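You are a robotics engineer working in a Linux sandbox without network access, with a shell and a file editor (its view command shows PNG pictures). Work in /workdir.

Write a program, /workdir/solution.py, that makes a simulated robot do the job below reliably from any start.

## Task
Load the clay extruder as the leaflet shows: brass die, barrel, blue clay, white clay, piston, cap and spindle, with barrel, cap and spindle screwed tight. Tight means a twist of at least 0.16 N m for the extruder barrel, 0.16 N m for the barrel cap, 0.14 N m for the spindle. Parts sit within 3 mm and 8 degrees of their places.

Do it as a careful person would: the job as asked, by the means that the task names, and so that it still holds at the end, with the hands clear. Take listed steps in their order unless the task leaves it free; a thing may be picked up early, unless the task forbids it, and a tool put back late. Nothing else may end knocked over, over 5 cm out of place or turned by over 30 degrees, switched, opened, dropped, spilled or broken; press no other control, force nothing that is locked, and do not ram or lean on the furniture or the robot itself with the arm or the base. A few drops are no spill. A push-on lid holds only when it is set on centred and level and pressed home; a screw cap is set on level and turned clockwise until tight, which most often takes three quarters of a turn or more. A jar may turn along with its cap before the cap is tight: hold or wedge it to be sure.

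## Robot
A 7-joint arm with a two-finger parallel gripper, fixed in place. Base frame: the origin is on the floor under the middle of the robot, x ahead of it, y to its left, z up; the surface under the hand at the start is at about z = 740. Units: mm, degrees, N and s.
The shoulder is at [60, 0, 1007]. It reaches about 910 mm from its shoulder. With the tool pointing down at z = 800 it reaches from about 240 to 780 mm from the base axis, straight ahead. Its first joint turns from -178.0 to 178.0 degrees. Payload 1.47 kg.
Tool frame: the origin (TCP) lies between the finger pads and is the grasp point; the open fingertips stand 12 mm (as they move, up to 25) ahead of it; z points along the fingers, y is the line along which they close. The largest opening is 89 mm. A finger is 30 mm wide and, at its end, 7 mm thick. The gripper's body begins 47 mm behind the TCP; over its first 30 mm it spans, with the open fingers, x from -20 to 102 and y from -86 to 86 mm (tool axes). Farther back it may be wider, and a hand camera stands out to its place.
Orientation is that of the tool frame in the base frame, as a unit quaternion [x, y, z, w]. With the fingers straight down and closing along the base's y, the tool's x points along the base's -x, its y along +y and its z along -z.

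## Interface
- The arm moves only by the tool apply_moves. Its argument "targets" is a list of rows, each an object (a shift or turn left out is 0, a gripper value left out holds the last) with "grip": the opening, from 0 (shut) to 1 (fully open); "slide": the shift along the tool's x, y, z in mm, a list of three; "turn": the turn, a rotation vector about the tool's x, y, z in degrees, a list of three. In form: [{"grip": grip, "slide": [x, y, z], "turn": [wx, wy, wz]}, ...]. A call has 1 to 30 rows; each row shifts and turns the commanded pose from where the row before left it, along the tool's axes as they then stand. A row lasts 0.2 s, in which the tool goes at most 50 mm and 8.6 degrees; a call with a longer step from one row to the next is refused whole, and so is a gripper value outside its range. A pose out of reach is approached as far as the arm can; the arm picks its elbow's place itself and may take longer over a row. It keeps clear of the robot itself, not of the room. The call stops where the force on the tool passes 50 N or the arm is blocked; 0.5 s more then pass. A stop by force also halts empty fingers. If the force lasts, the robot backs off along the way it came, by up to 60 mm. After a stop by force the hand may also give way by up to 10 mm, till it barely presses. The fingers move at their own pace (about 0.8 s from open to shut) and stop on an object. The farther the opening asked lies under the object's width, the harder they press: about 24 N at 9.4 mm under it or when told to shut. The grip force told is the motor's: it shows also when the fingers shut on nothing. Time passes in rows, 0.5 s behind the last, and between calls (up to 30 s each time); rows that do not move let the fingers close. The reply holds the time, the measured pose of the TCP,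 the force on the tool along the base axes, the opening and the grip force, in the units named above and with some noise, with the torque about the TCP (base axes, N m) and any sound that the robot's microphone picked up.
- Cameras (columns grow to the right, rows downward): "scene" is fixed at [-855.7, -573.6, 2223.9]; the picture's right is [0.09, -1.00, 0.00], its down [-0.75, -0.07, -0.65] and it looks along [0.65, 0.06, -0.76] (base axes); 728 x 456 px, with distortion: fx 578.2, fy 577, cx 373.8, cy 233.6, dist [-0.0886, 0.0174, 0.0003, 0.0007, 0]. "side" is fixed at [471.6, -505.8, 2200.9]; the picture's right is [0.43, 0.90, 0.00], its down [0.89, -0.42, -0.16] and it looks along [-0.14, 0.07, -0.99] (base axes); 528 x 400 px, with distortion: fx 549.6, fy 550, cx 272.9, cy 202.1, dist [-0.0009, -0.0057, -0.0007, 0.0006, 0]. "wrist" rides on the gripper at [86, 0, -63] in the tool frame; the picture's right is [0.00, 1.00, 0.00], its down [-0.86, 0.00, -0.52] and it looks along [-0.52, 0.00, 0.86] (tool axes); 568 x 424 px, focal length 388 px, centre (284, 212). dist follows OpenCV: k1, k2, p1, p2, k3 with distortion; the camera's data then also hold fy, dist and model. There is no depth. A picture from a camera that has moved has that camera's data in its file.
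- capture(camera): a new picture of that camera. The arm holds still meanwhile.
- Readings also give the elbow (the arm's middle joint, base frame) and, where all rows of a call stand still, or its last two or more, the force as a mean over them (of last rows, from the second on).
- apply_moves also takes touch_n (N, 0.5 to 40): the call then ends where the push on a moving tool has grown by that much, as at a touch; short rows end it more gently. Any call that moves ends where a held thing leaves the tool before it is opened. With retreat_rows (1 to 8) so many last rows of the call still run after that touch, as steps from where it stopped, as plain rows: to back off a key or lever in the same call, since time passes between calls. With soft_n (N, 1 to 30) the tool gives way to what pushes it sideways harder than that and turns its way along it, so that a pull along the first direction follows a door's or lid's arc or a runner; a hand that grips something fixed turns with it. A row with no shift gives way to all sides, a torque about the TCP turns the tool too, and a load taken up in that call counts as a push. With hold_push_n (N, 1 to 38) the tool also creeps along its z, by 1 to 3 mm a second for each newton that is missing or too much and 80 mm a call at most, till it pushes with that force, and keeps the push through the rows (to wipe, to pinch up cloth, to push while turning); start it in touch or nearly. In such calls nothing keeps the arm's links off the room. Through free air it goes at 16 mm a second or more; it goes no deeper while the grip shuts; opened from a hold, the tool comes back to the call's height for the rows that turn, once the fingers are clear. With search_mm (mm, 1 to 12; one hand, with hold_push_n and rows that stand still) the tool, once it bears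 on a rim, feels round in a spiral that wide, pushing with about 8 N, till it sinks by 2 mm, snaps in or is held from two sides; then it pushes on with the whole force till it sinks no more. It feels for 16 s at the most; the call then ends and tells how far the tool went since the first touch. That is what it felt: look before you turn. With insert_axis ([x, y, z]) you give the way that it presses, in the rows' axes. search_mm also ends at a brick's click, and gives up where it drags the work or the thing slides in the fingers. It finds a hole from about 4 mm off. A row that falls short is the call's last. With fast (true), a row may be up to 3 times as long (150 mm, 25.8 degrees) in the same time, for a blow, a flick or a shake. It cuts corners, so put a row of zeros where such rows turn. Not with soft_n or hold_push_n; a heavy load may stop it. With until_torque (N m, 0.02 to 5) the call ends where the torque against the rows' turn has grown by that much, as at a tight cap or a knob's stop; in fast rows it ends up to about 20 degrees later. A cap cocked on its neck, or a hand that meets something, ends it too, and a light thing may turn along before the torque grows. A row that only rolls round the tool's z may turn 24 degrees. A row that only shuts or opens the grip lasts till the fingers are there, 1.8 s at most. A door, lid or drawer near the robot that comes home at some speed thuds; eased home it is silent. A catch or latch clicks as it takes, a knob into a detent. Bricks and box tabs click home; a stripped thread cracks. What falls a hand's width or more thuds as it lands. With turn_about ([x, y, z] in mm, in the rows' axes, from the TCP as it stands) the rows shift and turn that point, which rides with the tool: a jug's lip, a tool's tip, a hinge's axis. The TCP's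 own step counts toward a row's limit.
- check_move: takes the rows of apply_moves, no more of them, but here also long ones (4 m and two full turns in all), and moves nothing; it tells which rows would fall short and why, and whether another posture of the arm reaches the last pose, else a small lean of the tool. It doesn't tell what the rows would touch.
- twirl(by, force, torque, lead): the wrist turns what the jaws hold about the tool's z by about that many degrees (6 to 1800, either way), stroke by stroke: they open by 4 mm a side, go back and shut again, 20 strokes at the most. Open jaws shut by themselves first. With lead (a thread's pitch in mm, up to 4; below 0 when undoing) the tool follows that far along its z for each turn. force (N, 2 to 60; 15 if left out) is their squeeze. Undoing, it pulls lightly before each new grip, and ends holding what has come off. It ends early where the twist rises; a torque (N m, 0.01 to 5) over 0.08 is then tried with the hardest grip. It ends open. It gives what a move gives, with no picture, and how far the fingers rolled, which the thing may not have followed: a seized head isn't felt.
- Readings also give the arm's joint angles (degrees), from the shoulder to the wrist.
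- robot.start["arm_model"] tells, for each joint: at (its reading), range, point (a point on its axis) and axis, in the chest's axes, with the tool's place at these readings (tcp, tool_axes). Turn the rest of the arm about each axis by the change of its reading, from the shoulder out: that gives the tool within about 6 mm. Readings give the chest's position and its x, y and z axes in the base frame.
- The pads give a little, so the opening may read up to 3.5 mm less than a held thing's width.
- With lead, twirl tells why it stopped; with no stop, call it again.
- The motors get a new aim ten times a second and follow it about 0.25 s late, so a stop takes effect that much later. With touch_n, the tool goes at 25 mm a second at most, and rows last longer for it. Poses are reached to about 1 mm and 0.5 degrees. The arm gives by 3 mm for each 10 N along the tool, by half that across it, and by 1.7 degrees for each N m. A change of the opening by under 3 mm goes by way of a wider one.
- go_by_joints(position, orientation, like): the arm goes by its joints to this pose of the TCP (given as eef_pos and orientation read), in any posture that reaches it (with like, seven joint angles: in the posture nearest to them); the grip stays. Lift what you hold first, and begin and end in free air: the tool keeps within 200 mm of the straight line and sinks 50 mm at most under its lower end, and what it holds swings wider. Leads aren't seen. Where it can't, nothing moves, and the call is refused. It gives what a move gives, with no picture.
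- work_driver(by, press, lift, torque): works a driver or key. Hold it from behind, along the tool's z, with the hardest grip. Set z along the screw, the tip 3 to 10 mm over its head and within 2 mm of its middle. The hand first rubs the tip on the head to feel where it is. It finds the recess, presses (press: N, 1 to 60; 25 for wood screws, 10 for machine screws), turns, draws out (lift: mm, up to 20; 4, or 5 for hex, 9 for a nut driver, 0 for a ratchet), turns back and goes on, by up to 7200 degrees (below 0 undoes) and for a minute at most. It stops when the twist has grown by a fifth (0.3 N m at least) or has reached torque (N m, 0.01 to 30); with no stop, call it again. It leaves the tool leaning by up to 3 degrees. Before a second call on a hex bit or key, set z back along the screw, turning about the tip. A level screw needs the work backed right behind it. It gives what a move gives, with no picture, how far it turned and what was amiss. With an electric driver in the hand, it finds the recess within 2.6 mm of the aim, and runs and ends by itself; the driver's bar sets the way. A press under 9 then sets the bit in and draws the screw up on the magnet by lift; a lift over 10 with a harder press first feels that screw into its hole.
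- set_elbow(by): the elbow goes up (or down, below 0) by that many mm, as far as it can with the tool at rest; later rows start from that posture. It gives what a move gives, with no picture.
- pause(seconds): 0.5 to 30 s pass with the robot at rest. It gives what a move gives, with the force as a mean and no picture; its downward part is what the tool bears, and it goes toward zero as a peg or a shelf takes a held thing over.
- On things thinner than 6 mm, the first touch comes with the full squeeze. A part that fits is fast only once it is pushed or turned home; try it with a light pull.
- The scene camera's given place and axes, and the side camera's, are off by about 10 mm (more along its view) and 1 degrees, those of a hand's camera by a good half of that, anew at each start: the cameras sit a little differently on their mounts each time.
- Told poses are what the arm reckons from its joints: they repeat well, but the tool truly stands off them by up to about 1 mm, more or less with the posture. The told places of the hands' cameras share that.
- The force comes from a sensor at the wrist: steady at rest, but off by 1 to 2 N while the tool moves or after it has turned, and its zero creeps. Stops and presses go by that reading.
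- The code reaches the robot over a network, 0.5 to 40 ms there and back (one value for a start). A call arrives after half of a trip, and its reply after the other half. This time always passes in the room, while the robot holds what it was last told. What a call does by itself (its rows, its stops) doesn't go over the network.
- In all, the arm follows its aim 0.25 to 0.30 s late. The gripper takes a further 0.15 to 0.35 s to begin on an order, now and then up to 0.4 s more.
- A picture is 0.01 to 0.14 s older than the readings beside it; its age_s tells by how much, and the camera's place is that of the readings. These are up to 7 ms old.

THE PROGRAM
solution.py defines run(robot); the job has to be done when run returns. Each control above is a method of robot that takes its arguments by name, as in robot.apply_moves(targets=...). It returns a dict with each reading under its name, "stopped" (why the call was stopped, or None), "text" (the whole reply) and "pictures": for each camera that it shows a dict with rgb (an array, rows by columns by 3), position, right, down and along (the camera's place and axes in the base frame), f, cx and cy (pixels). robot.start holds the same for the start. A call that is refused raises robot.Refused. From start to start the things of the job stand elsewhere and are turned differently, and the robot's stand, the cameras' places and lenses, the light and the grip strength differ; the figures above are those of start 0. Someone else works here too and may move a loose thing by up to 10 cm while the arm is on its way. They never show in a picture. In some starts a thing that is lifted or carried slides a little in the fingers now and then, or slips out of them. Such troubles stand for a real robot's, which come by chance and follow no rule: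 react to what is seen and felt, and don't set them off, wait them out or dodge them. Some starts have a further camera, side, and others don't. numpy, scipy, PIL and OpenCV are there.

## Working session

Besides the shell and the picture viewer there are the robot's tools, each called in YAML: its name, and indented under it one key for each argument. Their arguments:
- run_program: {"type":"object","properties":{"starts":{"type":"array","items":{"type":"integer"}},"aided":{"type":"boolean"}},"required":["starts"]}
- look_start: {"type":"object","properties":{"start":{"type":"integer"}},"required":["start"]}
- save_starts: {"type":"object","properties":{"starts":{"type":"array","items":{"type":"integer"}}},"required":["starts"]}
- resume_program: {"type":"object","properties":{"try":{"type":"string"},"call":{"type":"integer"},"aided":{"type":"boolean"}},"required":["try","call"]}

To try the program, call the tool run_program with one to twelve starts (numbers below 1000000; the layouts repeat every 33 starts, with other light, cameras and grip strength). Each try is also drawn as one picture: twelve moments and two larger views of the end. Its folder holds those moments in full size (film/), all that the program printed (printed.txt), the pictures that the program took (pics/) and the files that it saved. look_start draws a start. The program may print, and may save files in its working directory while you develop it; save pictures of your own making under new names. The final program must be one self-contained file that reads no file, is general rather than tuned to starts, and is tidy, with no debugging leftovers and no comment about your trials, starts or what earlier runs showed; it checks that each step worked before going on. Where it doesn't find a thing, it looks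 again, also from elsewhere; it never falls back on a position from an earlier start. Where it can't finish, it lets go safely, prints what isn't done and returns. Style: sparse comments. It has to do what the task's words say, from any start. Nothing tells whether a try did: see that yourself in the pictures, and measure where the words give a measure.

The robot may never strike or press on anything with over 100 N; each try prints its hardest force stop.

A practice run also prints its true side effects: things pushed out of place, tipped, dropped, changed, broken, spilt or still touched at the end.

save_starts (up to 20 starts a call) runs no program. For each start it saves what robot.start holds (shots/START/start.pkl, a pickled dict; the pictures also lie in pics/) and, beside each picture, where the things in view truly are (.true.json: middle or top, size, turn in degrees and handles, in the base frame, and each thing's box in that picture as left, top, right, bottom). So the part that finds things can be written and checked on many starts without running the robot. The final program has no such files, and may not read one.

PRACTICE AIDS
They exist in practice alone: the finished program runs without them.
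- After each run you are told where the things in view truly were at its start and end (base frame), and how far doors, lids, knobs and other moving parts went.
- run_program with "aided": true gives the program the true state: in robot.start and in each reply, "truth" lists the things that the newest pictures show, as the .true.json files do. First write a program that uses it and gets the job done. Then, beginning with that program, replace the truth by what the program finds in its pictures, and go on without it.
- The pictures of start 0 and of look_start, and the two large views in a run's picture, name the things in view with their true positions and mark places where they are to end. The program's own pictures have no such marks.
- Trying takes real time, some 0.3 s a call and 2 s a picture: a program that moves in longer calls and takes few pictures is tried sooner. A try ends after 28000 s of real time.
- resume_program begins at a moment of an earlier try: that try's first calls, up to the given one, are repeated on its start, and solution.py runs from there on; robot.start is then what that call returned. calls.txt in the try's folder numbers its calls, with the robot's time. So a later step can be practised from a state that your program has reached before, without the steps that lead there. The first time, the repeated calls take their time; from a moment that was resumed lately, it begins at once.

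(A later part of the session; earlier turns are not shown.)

```bash
cd /workdir && wc -l src/*.py dev/*.py && cat dev/mk.sh
```

```text
    68 src/a_geom.py
   205 src/b_view.py
   191 src/c_find.py
    85 src/d_arm.py
   145 src/e_room.py
   498 src/f_job.py
    73 dev/base.py
    39 dev/cal0.py
    38 dev/dbg.py
    24 dev/e1.py
    27 dev/e2.py
    16 dev/e3.py
    20 dev/e4.py
    24 dev/e5.py
    16 dev/e6.py
    53 dev/e7.py
    20 dev/e8.py
    30 dev/e9.py
    23 dev/h.py
    16 dev/mos.py
    22 dev/pk.py
     8 dev/sheet.py
     9 dev/st.py
     9 dev/t1.py
    15 dev/t10.py
    28 dev/t11.py
    21 dev/t12.py
    19 dev/t13.py
    33 dev/t14.py
    21 dev/t15.py
    22 dev/t16.py
    17 dev/t2.py
    13 dev/t3.py
     8 dev/t4.py
    14 dev/t5.py
    13 dev/t6.py
    16 dev/t7.py
    20 dev/t8.py
     9 dev/t9.py
    57 dev/vis0.py
  1985 total
#!/bin/bash
cd /workdir
if [ "$1" = final ]; then cat src/[a-z]_*.py | grep -v '#D$' > solution.py; else cat src/[a-z]_*.py dev/dbg.py > solution.py; fi
python3 -m py_compile solution.py && wc -l solution.py
```

```bash
cd /workdir && cat src/a_geom.py src/b_view.py
```

```text
"""Loads the clay extruder: die, barrel, blue clay, white clay, piston, cap, spindle."""
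from dataclasses import dataclass
from heapq import merge
from itertools import chain, islice

import cv2
import numpy as np
from scipy.optimize import least_squares, minimize
from scipy.spatial.transform import Rotation as Rot

TABLE = 740.0
UP = np.array([0.0, 0.0, 1.0])
SHOULDER = np.array([60.0, 0.0, 1007.0])
CAMERA = np.array([86.0, 0.0, -63.0])
GAZE = np.array([-0.5164, 0.0, 0.8564])
FLIP = np.diag([1.0, -1.0, -1.0])
OPEN = 88.8

# The stand's boss: height of its top over the table, outer and inner radius.
BOSS_TOP, BOSS_RADII = 74.0, (18.5, 10.5)


def wrap(angle):
    return (angle + 180) % 360 - 180


def unit(v):
    return v / (np.linalg.norm(v, axis=-1, keepdims=True) + 1e-12)


def dot(a, b):
    return (a * b).sum(-1)


def square_to(v, axis):
    return unit(v - dot(v, axis)[..., None] * axis)


def heading(angle):
    angle = np.radians(angle)
    return np.stack([np.cos(angle), np.sin(angle), np.zeros_like(angle)], -1)


def bearing(v):
    return np.degrees(np.arctan2(v[1], v[0]))


def azimuth(p):
    return bearing(p[:2] - SHOULDER[:2])


def level(p, z):
    return np.array([p[0], p[1], z], float)


def attitude(yaw, tilt=0.0, lean=0.0):
    """Tool axes: x towards yaw, the fingers swung from straight down towards x by tilt."""
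    return Rot.from_euler('ZXY', [yaw, lean, -tilt], degrees=True).as_matrix() @ FLIP


def angles(R):
    yaw, lean, tilt = Rot.from_matrix(R @ FLIP).as_euler('ZXY', degrees=True)
    return np.array([yaw, -tilt, lean])


def circle(centre, radius, n=72):
    return centre + radius * heading(np.arange(n) * 360 / n)


class View:
    """A wrist picture. The shared array `mount` corrects the camera's told place and axes."""

    def __init__(self, picture, mount, gap=OPEN):
        self.mount, self.gap, self.fields = mount, gap, {}
        self.focal = picture['f']
        self.middle = np.array([picture['cx'], picture['cy']])
        u, _, vt = np.linalg.svd(np.column_stack([picture[k] for k in ('right', 'down', 'along')]))
        self.told_axes, self.told_place = u @ vt, np.array(picture['position'], float)
        self.image = cv2.GaussianBlur(picture['rgb'].astype(np.float32), (0, 0), 0.7)
        self.size = np.array(self.image.shape[1::-1])
        self.update()

    def update(self):
        self.axes = self.told_axes @ Rot.from_rotvec(self.mount[3:], degrees=True).as_matrix()
        self.place = self.told_place + self.told_axes @ self.mount[:3]

    def pixel(self, points):
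        q = (points - self.place) @ self.axes
        return q[..., :2] / np.maximum(q[..., 2:], 1.0) * self.focal + self.middle

    def point(self, uv, z):
        rays = np.concatenate([(uv - self.middle) / self.focal, np.ones(uv.shape[:-1] + (1,))], -1) @ self.axes.T
        return self.place + rays * ((z - self.place[2]) / rays[..., 2:])

    def sample(self, uv, image=None):
        image = self.image if image is None else image
        flat = uv.astype(np.float32).reshape(-1, uv.shape[-2], 2)
        out = [cv2.remap(image, flat[i:i + 30000], None, cv2.INTER_LINEAR, borderMode=cv2.BORDER_REPLICATE)
               for i in range(0, len(flat), 30000)]
        return np.concatenate(out).reshape(uv.shape[:-1] + image.shape[2:])

    def shows(self, uv):
        """Whether pixels are in the picture and clear of the fingers."""
        u, v = uv[..., 0], uv[..., 1]
        fingers = (v > 260) & (np.abs(u - self.middle[0]) > 1.45 * self.gap)
        return (u > 1) & (v > 1) & (u < self.size[0] - 2) & (v < self.size[1] - 2) & ~fingers

    def match(self, points, tangents, shifts, blur):
        """For each shift of a curve, how much of it lies on edges of its direction, and how much is in view.

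        Points without a tangent ask for texture of any direction.
        """
        if blur not in self.fields:
            self.fields[blur] = edge_field(self.image, blur)
        middle = points + shifts.mean(0)
        tx, ty = unit(self.pixel(middle + 0.5 * tangents) - self.pixel(middle)).T
        uv = self.pixel(points + shifts[:, None])
        field, seen = self.sample(uv, self.fields[blur]), self.shows(uv)
        wanted = np.column_stack([ty * ty - tx * tx, -2 * tx * ty, 0.6 * ~tangents.any(1)])
        return (dot(field, wanted) * seen).sum(1), seen.sum(1)


def edge_field(image, blur=0):
    """Edge direction as a doubled angle, of length near 1 on clear edges of either polarity, and texture."""
    gx = cv2.Sobel(image, cv2.CV_32F, 1, 0) / 8
    gy = cv2.Sobel(image, cv2.CV_32F, 0, 1) / 8
    energy, noise = dot(gx, gx) + dot(gy, gy), 4 + (0.03 * image.mean(-1)) ** 2
    scale = (cv2.dilate(energy, np.ones((5, 5), np.uint8)) if blur else energy) + noise
    field = np.dstack([(dot(gx, gx) - dot(gy, gy)) / scale, 2 * dot(gx, gy) / scale, energy / (energy + 3 * noise)])
    return cv2.GaussianBlur(field, (0, 0), blur) * max(1, blur) ** 0.75 if blur else field


def tones(image):
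    """Log lightness, redness and yellowness."""
    r, g, b = np.moveaxis(np.log(image + 8), -1, 0)
    return np.stack([(r + g + b) / 3, r + b - 2 * g, (r + g) / 2 - b], -1)


class Grid:
    """A level raster on which pictures are laid flat at a chosen height."""

    def __init__(self, centre, half, pitch=1.5, yaw=0.0):
        self.pitch = pitch
        x, y = np.meshgrid(*[np.arange(-h, h + pitch / 2, pitch) for h in np.broadcast_to(half, 2)])
        self.xy = (centre + x[..., None] * heading(yaw) + y[..., None] * heading(yaw + 90))[..., :2]

    def lay(self, view, z):
        uv = view.pixel(np.dstack([self.xy, np.full(self.xy.shape[:2], z)]))
        return view.sample(uv), view.shows(uv)

    def polar(self, radius):
        n = int(radius / self.pitch + 3)
        y, x = np.mgrid[-n:n + 1, -n:n + 1] * self.pitch
        return np.hypot(x, y), np.arctan2(y, x)

    def mean(self, image, inner, outer):
        r, _ = self.polar(outer)
        kernel = ((r >= inner) & (r <= outer)).astype(np.float32)
        return cv2.filter2D(image.astype(np.float32), -1, kernel / kernel.sum(), borderType=cv2.BORDER_CONSTANT)

    def rings(self, image, radii):
        r, phi = self.polar(max(radii))
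        kernel = sum(np.exp(-0.5 * ((r - q) / (0.8 * self.pitch)) ** 2) / q for q in radii)
        kernel /= kernel.sum()
        field = edge_field(image)
        return (cv2.filter2D(field[..., 0], -1, kernel * np.cos(2 * phi))
                + cv2.filter2D(field[..., 1], -1, kernel * np.sin(2 * phi)))

    def peaks(self, score, count):
        tops = np.flatnonzero(score >= cv2.dilate(score, np.ones((int(14 / self.pitch) * 2 + 1,) * 2, np.uint8)))
        tops = tops[np.argsort(-score.flat[tops])[:count]]
        return [(self.xy.reshape(-1, 2)[i], float(score.flat[i])) for i in tops]


def spot_boss(view, around=None, reach=400):
    """The best place for a steel ring on a red plate, and its score."""
    z = TABLE + BOSS_TOP
    grid = Grid(view.point(view.middle, z) if around is None else around, reach + 35, 1.0 if reach < 100 else 1.5)
    image, seen = grid.lay(view, z)
    red = tones(grid.lay(view, z - 14)[0])[..., 1]
    red = np.clip((red - np.median(tones(view.image)[..., 1])) / 0.3, 0, 1)
    plate = np.clip(grid.mean(red, 21, 29) / 0.6, 0, 1)
    steel = np.clip(1.6 - 1.6 * grid.mean(red, 0, 10), 0, 1)
    xy, score = grid.peaks(grid.rings(image, BOSS_RADII) * plate * steel * (grid.mean(seen, 0, 30) > 0.98), 1)[0]
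    return level(xy, z), score


class Shape:
    """Stacked cylinders (from, to, radius, depth of six lobes) with further circles (height, radius) on them."""

    def __init__(self, tubes, marks=(), bevel=0.0, thread=0):
        self.thread = np.arange(1, thread, 0.7)[:, None]
        self.tubes = [(*tube, 0)[:4] for tube in tubes]
        self.bevel, self.length = bevel, tubes[-1][1]
        self.rings = [(h, r - bevel, lobe) for low, high, r, lobe in self.tubes for h in (low + bevel, high - bevel)]
        self.rings += [(*mark, 0) for mark in marks]

    def outline(self, foot, axis, eye):
        """Points and tangents of the edges that can be seen from eye."""
        side = unit(np.cross(axis, eye - foot))
        front = np.cross(side, axis)
        tips = unit(np.cross(axis, UP)) if abs(axis[2]) < 0.3 else side
        points, tangents = [], []
        for h, r, lobe in self.rings:
            phi = np.linspace(0, 2 * np.pi, int(2.5 * r) + 4, endpoint=False)[:, None]
            out = np.cos(phi) * tips + np.sin(phi) * np.cross(axis, tips)
            points.append(foot + h * axis + (r + lobe * np.cos(6 * phi)) * out)
            tangents.append(unit(r * np.cross(axis, out) - 6 * lobe * np.sin(6 * phi) * out))
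        for low, high, r, lobe in self.tubes:
            c = r / max((eye - foot) @ front, 1e-6)
            for sign in (-1, 1) if c < 0.8 else ():
                out = sign * (r + lobe) * tips if lobe else r * (c * front + sign * np.sqrt(1 - c * c) * side)
                heights = np.arange(low + 1 + self.bevel, high - self.bevel, 2.0)[:, None]
                points.append(foot + heights * axis + out)
                tangents.append(np.tile(axis, (len(heights), 1)))
        points, tangents = np.vstack(points), np.vstack(tangents)
        rays = (points - foot)[:, None] + unit(eye - points)[:, None] * np.geomspace(1, 120, 24)[:, None]
        h = rays @ axis
        r = np.linalg.norm(rays - h[..., None] * axis, axis=-1)
        skin = self.bevel + 0.1
        hidden = np.any([(h > low + skin) & (h < high - skin) & (r < radius - skin)
                         for low, high, radius, _ in self.tubes], (0, 2))
        return np.vstack([points[~hidden], foot + self.thread * axis]), np.vstack([tangents[~hidden], 0 * self.thread * axis])

    def score(self, views, foot, axis, shifts=np.zeros((1, 3)), blur=0.7):
        hits, seen, least = 0, 0, 0
        for view in views:
            points, tangents = self.outline(foot, axis, view.place)
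            hit, count = view.match(points, tangents, shifts, blur)
            hits, seen, least = hits + hit, seen + count, max(least, 0.8 * len(points))
        return hits / np.maximum(seen, least)

    def locate(self, views, foot, axis, reach, directions=np.eye(3)[:2]):
        """The best place for the foot within reach along the directions, and the score there."""
        pixel = min(np.linalg.norm(view.place - foot) / view.focal for view in views)
        for blur, half, step in ((1.2, reach, 1.2 * pixel), (0.7, 2 * pixel, 0.5 * pixel), (0.7, 0.5 * pixel, 0.15 * pixel)):
            shifts = lattice(half, step, len(directions)) @ directions
            scores = self.score(views, foot, axis, shifts, blur)
            foot = foot + shifts[scores.argmax()]
        return foot, float(scores.max())


def lattice(half, step, dimensions=2):
    count = int(np.ceil(half / step))
    return np.stack(np.meshgrid(*[np.arange(-count, count + 1) * step] * dimensions), -1).reshape(-1, dimensions)


BOSS = Shape([(-0.5, 0, BOSS_RADII[0])], [(0, BOSS_RADII[1])])


def calibrate(views, mount, boss):
    """Fits the camera's mount and the boss's place to where each view shows the boss."""
    sights = []
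    for view in views:
        centre, score = spot_boss(view, boss, 25)
        if score > 0.5:
            centre, _ = BOSS.locate([view], centre, UP, 2)
            sights.append((view, view.pixel(centre)))

    def errors(x):
        mount[:] = x[:6]
        out = [x[:3] / 7, x[3:6] / 0.6]
        for view, uv in sights:
            view.update()
            out.append(view.pixel(level(x[6:], boss[2])) - uv)
        return np.concatenate(out)

    x = least_squares(errors, np.append(mount, boss[:2]), loss='soft_l1', f_scale=2).x
    errors(x)
    for view in views:
        view.update()
    return level(x[6:], boss[2]), len(sights)
```

```bash
cd /workdir && cat src/c_find.py
```

```text
class Frame:
    """A place on the table with a heading."""

    def __init__(self, origin, yaw):
        self.origin, self.yaw = level(origin, TABLE), yaw
        self.axes = np.column_stack([heading(yaw), heading(yaw + 90), UP])

    def world(self, local):
        return self.origin + np.asarray(local, float) @ self.axes.T

    def local(self, points):
        return (points - self.origin) @ self.axes


def fit_wires(views, wires, spacing, origin, yaws, shifts, blur):
    """The frame, among those yaws and shifts, in which the polylines lie best on edges."""
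    points, tangents = [], []
    for wire in wires:
        for a, b in zip(np.array(wire[:-1], float), np.array(wire[1:], float)):
            count = int(np.ceil(np.linalg.norm(b - a) / spacing))
            points += [a + (b - a) * (i + 0.5) / count for i in range(count)]
            tangents += [unit(b - a)] * count
    best = (-1.0, None)
    for yaw in yaws:
        frame = Frame(origin, yaw)
        moves = shifts @ frame.axes.T[:2]
        hits, seen = np.sum([v.match(frame.world(points), tangents @ frame.axes.T, moves, blur) for v in views], 0)
        scores = hits / (seen + len(points))
        if scores.max() > best[0]:
            best = (float(scores.max()), Frame(origin + moves[scores.argmax()], yaw))
    return best


def span(middle, half, step):
    return middle + lattice(half, step, 1)[:, 0]


def along_x(offsets):
    return np.column_stack([offsets, np.zeros(len(offsets))])


def find_stand(views, boss):
    """The stand's frame: origin under the boss, x towards its foot plate."""
    wires = [[(31, -32, 8), (31, -59, 8), (84, -59, 8), (84, 59, 8), (31, 59, 8), (31, 32, 8)],
             [(0, -31.5, 60), (45.5, -31.5, 60), (45.5, 31.5, 60), (0, 31.5, 60)]]
    return fit_wires(views, wires, 4, boss, np.arange(0, 360, 1.5), np.zeros((1, 2)), 2.0)[1]


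def find_table(views, stand):
    """The table's frame, on its near edge with x towards the wall, and its depth."""
    edge = [[(0, -450, 0), (0, 450, 0)]]
    _, near = fit_wires(views, edge, 15, stand.origin, span(stand.yaw, 8, 0.5), along_x(np.arange(-330, -90, 2)), 2.0)
    _, far = fit_wires(views, edge, 8, stand.origin, [near.yaw], along_x(np.arange(230, 480, 2)), 2.0)
    return near, float(near.local(far.origin)[0])


def find_easel(views, table, depth):
    """The frame of the leaflet's easel, on its lower edge with x towards its back."""
    board = [[(0, -210, 3), (0, 210, 3), (152, 210, 264), (152, -210, 264), (0, -210, 3)]]
    shifts = np.array([(x, y) for x in np.arange(-190, 120, 8) for y in np.arange(-560, 561, 8)])
    start = table.world([depth - 220, 0, 0])
    _, frame = fit_wires(views, board, 40, start, span(table.yaw, 30, 3), shifts, 4.0)
    score, frame = fit_wires(views, board, 10, frame.origin, span(frame.yaw, 3, 0.5), lattice(10, 2), 2.0)
    return frame if score > 0.2 else None


def find_rack(views, die):
    """The frame of the rack in one of whose four holes the die sits."""
    top = [[(-105, -26, 36), (105, -26, 36), (105, 26, 36), (-105, 26, 36), (-105, -26, 36)]]
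    return fit_wires(views, top, 5, die, np.arange(0, 180, 1.5), along_x([-75, -25, 25, 75]), 2.0)[1]


@dataclass(eq=False)
class Part:
    """A part to be loaded. Heights on it run along its axis from its foot, the end that goes in first."""
    name: str
    shape: Shape
    width: float       # between the fingers
    hold: float        # the fingers reach down to this height on it
    waist: float       # the height at which it is taken when it lies
    face: tuple        # height and radius of the disc that shows its colour
    tone: tuple        # that colour, relative to the table's
    spread: tuple
    mouth: float       # height over the table of the rim that it enters
    entry: float       # how far it goes in without turning
    seat: float        # height over the table of its foot when loaded
    pitch: float = 0
    torque: float = 0
    foot: np.ndarray = None
    axis: np.ndarray = None

    def point(self, height):
        return self.foot + height * self.axis

    def lies(self):
        return abs(self.axis[2]) < 0.7

    def likeness(self, tone):
        return 1 / (1 + (((tone - self.tone) / self.spread) ** 2).sum(-1) / 5) ** 2


def girth(part):
    """The height of a lying part's axis."""
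    return 23.2 if part.name == 'barrel' else max(tube[2] for tube in part.shape.tubes)


def make_parts():
    """The parts in the leaflet's order."""
    die = Shape([(0, 14, 9), (13.8, 24, 17.9)], bevel=0.6)
    barrel = Shape([(0, 26, 25.2), (26, 104.4, 20.8)], [(103.5, 17.3)], 0.2)
    slug = Shape([(0, 27, 15.7)], bevel=0.6)
    piston = Shape([(0, 22, 16)], [(5.2, 16), (16.8, 16)], 0.65)
    cap = Shape([(0, 21.4, 26), (21.4, 29.4, 11.3)], [(23.6, 24.2), (29.4, 6.5)], 0.1)
    spindle = Shape([(0, 68, 4.7), (68, 88, 22.8, 2.7)], [(20.5, 5), (24, 5)], thread=60)
    return [
        Part('brass die', die, 36, 15.7, 19, (23.6, 17.5), (-0.1, -0.55, 0.75), (0.5, 0.25, 0.3), 74, 14, 60),
        Part('barrel', barrel, 41, 68, 68, (104, 17.3), (-0.7, 0.06, -0.12), (0.45, 0.12, 0.18), 74, 5, 60, 3, 0.25),
        Part('blue clay', slug, 31, 10, 16, (26.4, 15.1), (-0.3, 0.12, -0.66), (0.45, 0.15, 0.18), 165, 81, 84),
        Part('white clay', slug, 31, 10, 16, (26.4, 15.1), (0.28, 0.05, -0.15), (0.22, 0.1, 0.1), 165, 54, 111),
        Part('piston', piston, 32, 10, 14, (21.4, 15.4), (0, -0.53, 0.75), (0.4, 0.22, 0.25), 165, 27, 138),
        Part('cap', cap, 52, 4, 13, (21.4, 26), (-0.75, 0.07, -0.3), (0.4, 0.12, 0.2), 165, 5, 151, 3, 0.25),
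        Part('spindle', spindle, 51, 68, 78, (78, 22.8), (-0.5, 0.8, 0.3), (0.5, 0.28, 0.22), 181, 4, 160, 4, 0.22),
    ]


def colour_map(part, views, grid, bare, z):
    """How well discs at height z have the part's colour in the better of the views."""
    layers = [np.full(grid.xy.shape[:2], -1.0)]
    for view in views:
        table, seen = grid.lay(view, TABLE)
        if (seen & bare).sum() * grid.pitch ** 2 > 3000:
            table[~(seen & bare)] = np.median(table[seen & bare], 0)
            table = cv2.medianBlur(table.astype(np.uint8), int(110 / grid.pitch) * 2 + 1).astype(np.float32)
            image, seen = grid.lay(view, z)
            layers.append(np.where(seen, grid.mean(part.likeness(tones(image) - tones(table)), 0, 12), -1))
    layers = np.sort(layers, axis=0)[::-1]
    return np.take_along_axis(layers, (layers >= 0).sum(0)[None] // 3, 0)[0]


def pierced(views, centre):
    """From 0 to 1, how clearly a level face shows a dark hole in its middle."""
    def lightness(view, radius):
        return np.log(view.sample(view.pixel(circle(centre, radius, 16))).sum(-1) + 24)

    contrast = np.median([np.median(lightness(view, 9)) - lightness(view, 1.5).mean() for view in views])
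    return float(np.clip(contrast / 0.3 - 0.3, 0, 1))


def nearest_views(views, point, count=4):
    views = [v for v in views if v.shows(v.pixel(circle(point, 15, 6))).all()]
    return sorted(views, key=lambda v: np.linalg.norm(v.place - point))[:count]


def fit_lying(part, views, centre, yaws):
    """The best level pose of a part whose face is near centre."""
    best = None
    for reach, blur, step in ((10, 2.0, 2.5), (2.4, 0.7, 0.8), (0.6, 0.7, 0.3)):
        shifts = np.pad(lattice(reach, step), ((0, 0), (0, 1)))
        tried = [(part.shape.score(views, centre - part.face[0] * heading(a), heading(a), shifts, blur), a) for a in yaws]
        best, yaw = max(tried, key=lambda t: t[0].max())
        centre, yaws = centre + shifts[best.argmax()], span(yaw, 3 * step / 1.25, step / 1.25)
    return centre - part.face[0] * heading(yaw), heading(yaw), float(best.max())


def spot(part, views, grid, bare, free, rest, lying=False):
    """Places for a part, best first, as (score, foot, axis). rest is the height of its foot."""
    z = rest + (0 if lying else part.face[0])
    colour = colour_map(part, views, grid, bare, z + (8 if lying else 0))
    promise = colour * (free & (colour > 0.1))
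    if not lying and promise.any():
        rim = circle(level((0, 0), z), part.face[1], 20)
        shifts = np.pad(grid.xy[promise > 0], ((0, 0), (0, 1)))
        hits, seen = np.sum([v.match(rim, unit(np.cross(UP, rim)), shifts, 2.0) for v in views], 0)
        promise[promise > 0] = np.minimum(promise[promise > 0], 0.5) * hits / (seen + len(rim))
    found = []
    for xy, value in grid.peaks(promise, 8 if lying else 4):
        near = nearest_views(views, level(xy, z))
        if value <= 0 or not near:
            continue
        if lying:
            foot, axis, edges = fit_lying(part, near, level(xy, z), np.arange(0, 360, 8))
        else:
            axis, (foot, edges) = UP, part.shape.locate(near, level(xy, rest), UP, 6)
        if not lying and part.name in ('brass die', 'piston', 'white clay'):
            hole = pierced(near, foot + part.face[0] * axis)
            edges *= hole if part.name == 'brass die' else 1 - hole
        there = np.linalg.norm(grid.xy - (foot + part.face[0] * axis)[:2], axis=-1).argmin()
        found.append((edges * min(1.0, colour.flat[there] / 0.5), foot, axis))
    return sorted(found, key=lambda f: -f[0])
```

```bash
cd /workdir && cat src/d_arm.py src/e_room.py
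```

```text
class Trouble(Exception):
    """A step did not go as planned."""


def sweep(p0, e0, p1, e1, step=45.0, swing=False):
    """Poses from one place and set of angles to another, straight or swinging round the shoulder."""
    turn = wrap(azimuth(p1) - azimuth(p0))
    r0, r1 = (np.linalg.norm((p - SHOULDER)[:2]) for p in (p0, p1))
    length = np.linalg.norm([np.radians(turn) * max(r0, r1), r1 - r0, p1[2] - p0[2]] if swing else p1 - p0)
    count = max(1, int(np.ceil(max(length / step, np.abs(e1 - e0).sum() / 8.0))))
    poses = []
    for t in np.arange(1, count + 1) / count:
        p = p0 + t * (p1 - p0)
        if swing:
            p = level(SHOULDER + (r0 + t * (r1 - r0)) * heading(azimuth(p0) + t * turn), p[2])
        poses.append((p, attitude(*(e0 + t * (e1 - e0)))))
    return poses


def unwound(p, R):
    """The angles of R, with the yaw counted so that the last joint stays in its range."""
    e = angles(R)
    e[0] = azimuth(p) + wrap(e[0] - azimuth(p))
    return e


class Arm:
    def __init__(self, robot):
        self.robot = robot
        self.read(robot.start)

    def read(self, reply, aim=None):
        """Takes the readings. Rows count from the commanded pose, which is estimated from the aim and the readings."""
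        self.reply = reply
        self.p = np.array(reply['eef_pos'], float)
        self.R = Rot.from_quat(reply['orientation']).as_matrix()
        self.gap = reply['finger_gap']
        self.aim = self.p, self.R
        if aim and not reply['stopped'] and np.linalg.norm(self.p - aim[0]) < 3:
            lag = Rot.from_matrix(self.R @ aim[1].T).as_rotvec()
            self.aim = aim[0] + 0.3 * (self.p - aim[0]), Rot.from_rotvec(0.3 * lag).as_matrix() @ aim[1]
        dbg_reply(self, reply)  #D
        return reply['stopped']

    def angles(self):
        e = angles(self.R)
        near = azimuth(self.p) - self.reply['joint angles'][6]
        e[0] = near + wrap(e[0] - near)
        return e

    def follow(self, poses, opening=None, **options):
        """Goes through the poses; returns why the arm stopped, or None."""
        for i in range(0, len(poses), 30):
            rows, (p, R) = [], self.aim
            for q, S in poses[i:i + 30]:
                turn = Rot.from_matrix(R.T @ S).as_rotvec(degrees=True)
                rows.append({'slide': (R.T @ (q - p)).tolist(), 'turn': turn.tolist()})
                if opening is not None:
                    rows[-1]['grip'] = min(opening / OPEN, 1.0)
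                p, R = q, S
            stopped = self.read(self.robot.apply_moves(targets=rows, **options), (p, R))
            if stopped:
                return stopped
        return None

    def shift(self, p, R=None, step=45.0, **options):
        """A straight move with at most a small turn."""
        e0 = self.angles()
        e1 = e0 if R is None else e0 + wrap(angles(R) - e0)
        return self.follow(sweep(self.p, e0, np.asarray(p, float), e1, step), **options)

    def settle(self, p, R):
        for _ in range(2):
            if np.linalg.norm((self.p - p)[:2]) > 0.7:
                self.shift(p, R)

    def grip(self, opening):
        self.read(self.robot.apply_moves(targets=[{'grip': min(opening / OPEN, 1.0)}]), self.aim)

    def picture(self):
        reply = self.robot.capture(camera='wrist')
        dbg_picture(self, reply)  #D
        return reply['pictures']['wrist']


def fingertip(gap):
    """How far the fingertips stand ahead of the TCP."""
    return float(np.interp(gap, [0, 18, 36, 44, 53, 71, OPEN], [24.6, 25.5, 24.6, 23.7, 22.4, 18.4, 12.3]))


def hand_points(gap):
    """Points on the fingers, the gripper's body, the camera and the wrist, in the tool frame."""
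    def block(xs, ys, zs):
        return np.stack(np.meshgrid(xs, ys, zs), -1).reshape(-1, 3)

    blocks = []
    for back, thick in ((0, 7), (10, 9), (22, 12), (36, 15), (46, 27), (56, 40)):
        ys = np.outer([-1, 1], gap / 2 + np.array([0, thick] if back < 30 else [thick])).ravel()
        blocks.append(block(np.linspace(-15, 15, 5 if back < 30 else 3), ys, [fingertip(gap) - back]))
    blocks.append(block([-20, 20], np.linspace(-1, 1, 7) * (gap / 2 + 42), [-47, -75]))
    blocks.append(block([45, 75, 102], np.linspace(-48, 48, 5), [-47, -75, -105]))
    blocks.append(block([-44, 44], np.linspace(-44, 44, 5), [-78, -115, -150]))
    blocks.append(block([-25, 0, 25], [-65, 65], [-78, -115, -150]))
    blocks += [circle(np.array([0, 0, z]), 50, 10) for z in (-185, -220, -255, -290)]
    return np.vstack(blocks)


def posture(p, R):
    """For many poses with the elbow up: spare reach, joints 6 and 7, and points along the forearm."""
    z = R[..., 2]
    flange = p - 247 * z
    forearm = unit(flange - SHOULDER - 300 * UP)
    for _ in range(6):
        offset = square_to(forearm, z)
        wrist = flange - 76 * offset
        distance = np.linalg.norm(wrist - SHOULDER, axis=-1, keepdims=True)
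        out = (wrist - SHOULDER) / distance
        up = square_to(UP, out)
        along = np.minimum((297.7 ** 2 - 351.2 ** 2 + distance ** 2) / (2 * distance), 297)
        elbow = SHOULDER + along * out + np.sqrt(np.maximum(297.7 ** 2 - along ** 2, 0)) * up
        link = unit(wrist - elbow)
        forearm = 0.975 * link - 0.221 * square_to(up, link)
    sixth = np.degrees(np.arccos(np.clip(dot(forearm, z), -1, 1)))
    seventh = np.degrees(np.arctan2(dot(np.cross(offset, R[..., 0]), z), dot(offset, R[..., 0])))
    spare = np.minimum(643 - distance[..., 0], distance[..., 0] - 230)
    return spare, sixth, seventh, np.stack([wrist - k * forearm for k in (-20, 40, 100, 170)], -2)


def outside(*excesses):
    """Distance from a body, given how far a point exceeds each of its bounds."""
    return np.sqrt(sum(np.maximum(e, 0) ** 2 for e in excesses)) + np.minimum(np.maximum.reduce(excesses), 0)


def box_gap(points, frame, low, high):
    q = frame.local(points)
    return outside(*np.moveaxis(np.maximum(low - q, q - high), -1, 0))


def tube_gap(points, foot, axis, low, high, radius):
    q = points - foot
    h = q @ axis
    return outside(np.maximum(low - h, h - high), np.sqrt(np.abs(np.einsum('...i,...i', q, q) - h * h)) - radius)


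class Room:
    """What the arm has to keep clear of."""

    def __init__(self, stand, table, depth, parts):
        self.stand, self.table, self.depth, self.parts = stand, table, depth, parts
        self.easel = self.rack = None
        self.other_dies = []

    def fixed_gaps(self, points):
        gaps = [self.depth - 8 - self.table.local(points)[..., 0],
                box_gap(points, self.stand, (31, -59, 0), (84, 59, 8)),
                box_gap(points, self.stand, (0, -32, 0), (46, 32, 60)),
                tube_gap(points, self.stand.origin, UP, 44, 60, 32),
                tube_gap(points, self.stand.origin, UP, 60, BOSS_TOP, 19)]
        if self.easel:
            x, y, z = np.moveaxis(self.easel.local(points), -1, 0)
            gaps.append(outside(np.maximum(0.503 * z - 0.864 * x, x - 195), np.abs(y) - 210, z - 265) - 5)
        return gaps

    def gaps(self, points, skip=()):
        """The distance of the points from each obstacle, the table first."""
        gaps = [points[..., 2] - TABLE] + self.fixed_gaps(points)
        if self.rack:
            gaps.append(box_gap(points, self.rack, (-105, -26, 0), (105, 26, 36)))
            gaps += [tube_gap(points, die, UP, 36, 46, 18) for die in self.other_dies]
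        for part in self.parts:
            if part.foot is not None and part not in skip:
                gaps.append(np.min([tube_gap(points, part.foot, part.axis, low, high, r + lobe)
                                    for low, high, r, lobe in part.shape.tubes], 0))
        return np.array(gaps)

    def judge(self, poses, tool_points, skip=()):
        """For each pose: its least gap to each obstacle, how far it is from the arm's limits, and joint 7."""
        p, R = (np.array(x) for x in zip(*poses))
        spare, sixth, seventh, forearm = posture(p, R)
        points = p[:, None] + np.einsum('nij,kj->nki', R, tool_points)
        gaps = np.minimum(self.gaps(points, skip).min(-1), self.gaps(forearm, skip).min(-1) - 55)
        ease = np.min([spare, 2 * (sixth - 15), 2 * (155 - sixth), 2 * (165 - np.abs(seventh))], 0)
        return gaps.T, ease, seventh

    def route(self, arm, p, R, tool_points, skip=()):
        """The shortest way to a pose, by way of two raised points, that keeps clear of everything."""
        e0, e1 = arm.angles(), unwound(p, R)
        hang = max(-(tool_points @ S[2]).min() for S in (arm.R, R))
        lowest = max(TABLE + 125 + hang, min(arm.p[2], p[2]))
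        ways = []
        for rise in (0, 40, 80, 130, 180, 240, 300):
            for radius in (900, 660, 560, 470, 400):
                a, b = (level(SHOULDER + min(radius, np.linalg.norm((q - SHOULDER)[:2])) * heading(azimuth(q)),
                              max(q[2], lowest + rise)) for q in (arm.p, p))
                length = np.linalg.norm(a - arm.p) + np.linalg.norm(b - p)
                ways += [(length + abs(turn), a, b, e1 + [turn, 0, 0]) for turn in (0, 360, -360)]
        ends, end_ease, _ = self.judge([(arm.p, arm.R), (p, R)], tool_points, skip)
        best = (-np.inf, None)
        for _, a, b, e in sorted(ways, key=lambda way: way[0]):
            if abs(e[0] - e0[0]) > 420:
                continue
            legs = [(arm.p, e0, a, e0, False), (a, e0, b, e, True), (b, e, p, e, False)]
            legs = [leg for leg in legs if leg[4] or np.linalg.norm(leg[2] - leg[0]) > 0.5]
            fine = [pose for *leg, swing in legs for pose in sweep(*leg, 20, swing)]
            gaps, ease, seventh = self.judge(fine, tool_points, skip)
            if ease.min() < min(0, end_ease.min()) - 2 or np.abs(np.diff(seventh, prepend=seventh[0])).max() > 60:
                continue
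            margin = (gaps - np.minimum(25, ends.min(0) - 2)).min()
            if margin > best[0] and gaps.min() > min(3, ends.min() - 2):
                best = (margin, [pose for *leg, swing in legs for pose in sweep(*leg, 45, swing)])
            if best[0] >= 0:
                break
        if best[1] is None:
            raise Trouble('no clear way for the arm')
        return best[1]

    def best(self, options, tool_points, skip=()):
        """Yields those of the options (cost, poses to be passed, ...) that are in reach and clear, cheapest first."""
        options, rated = sorted(options, key=lambda option: option[0]), []
        while options or rated:
            if rated and (not options or rated[0][0] < options[0][0] + 1):
                yield rated.pop(0)
                continue
            batch, options = options[:36], options[36:]
            gaps, ease, _ = self.judge([pose for option in batch for pose in option[1]], tool_points, skip)
            gaps, ease = gaps.reshape(len(batch), -1, gaps.shape[-1]).min(1), ease.reshape(len(batch), -1).min(1)
            risk = 3 * np.exp(-np.maximum(gaps, 0) / 6).sum(1) + 2 * np.exp(-np.maximum(ease, 0) / 20)
            rated += [(cost + risk[i], *rest) for i, (cost, *rest) in enumerate(batch) if gaps[i].min() > 0.5 and ease[i] > 0]
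            rated.sort(key=lambda option: option[0])
```

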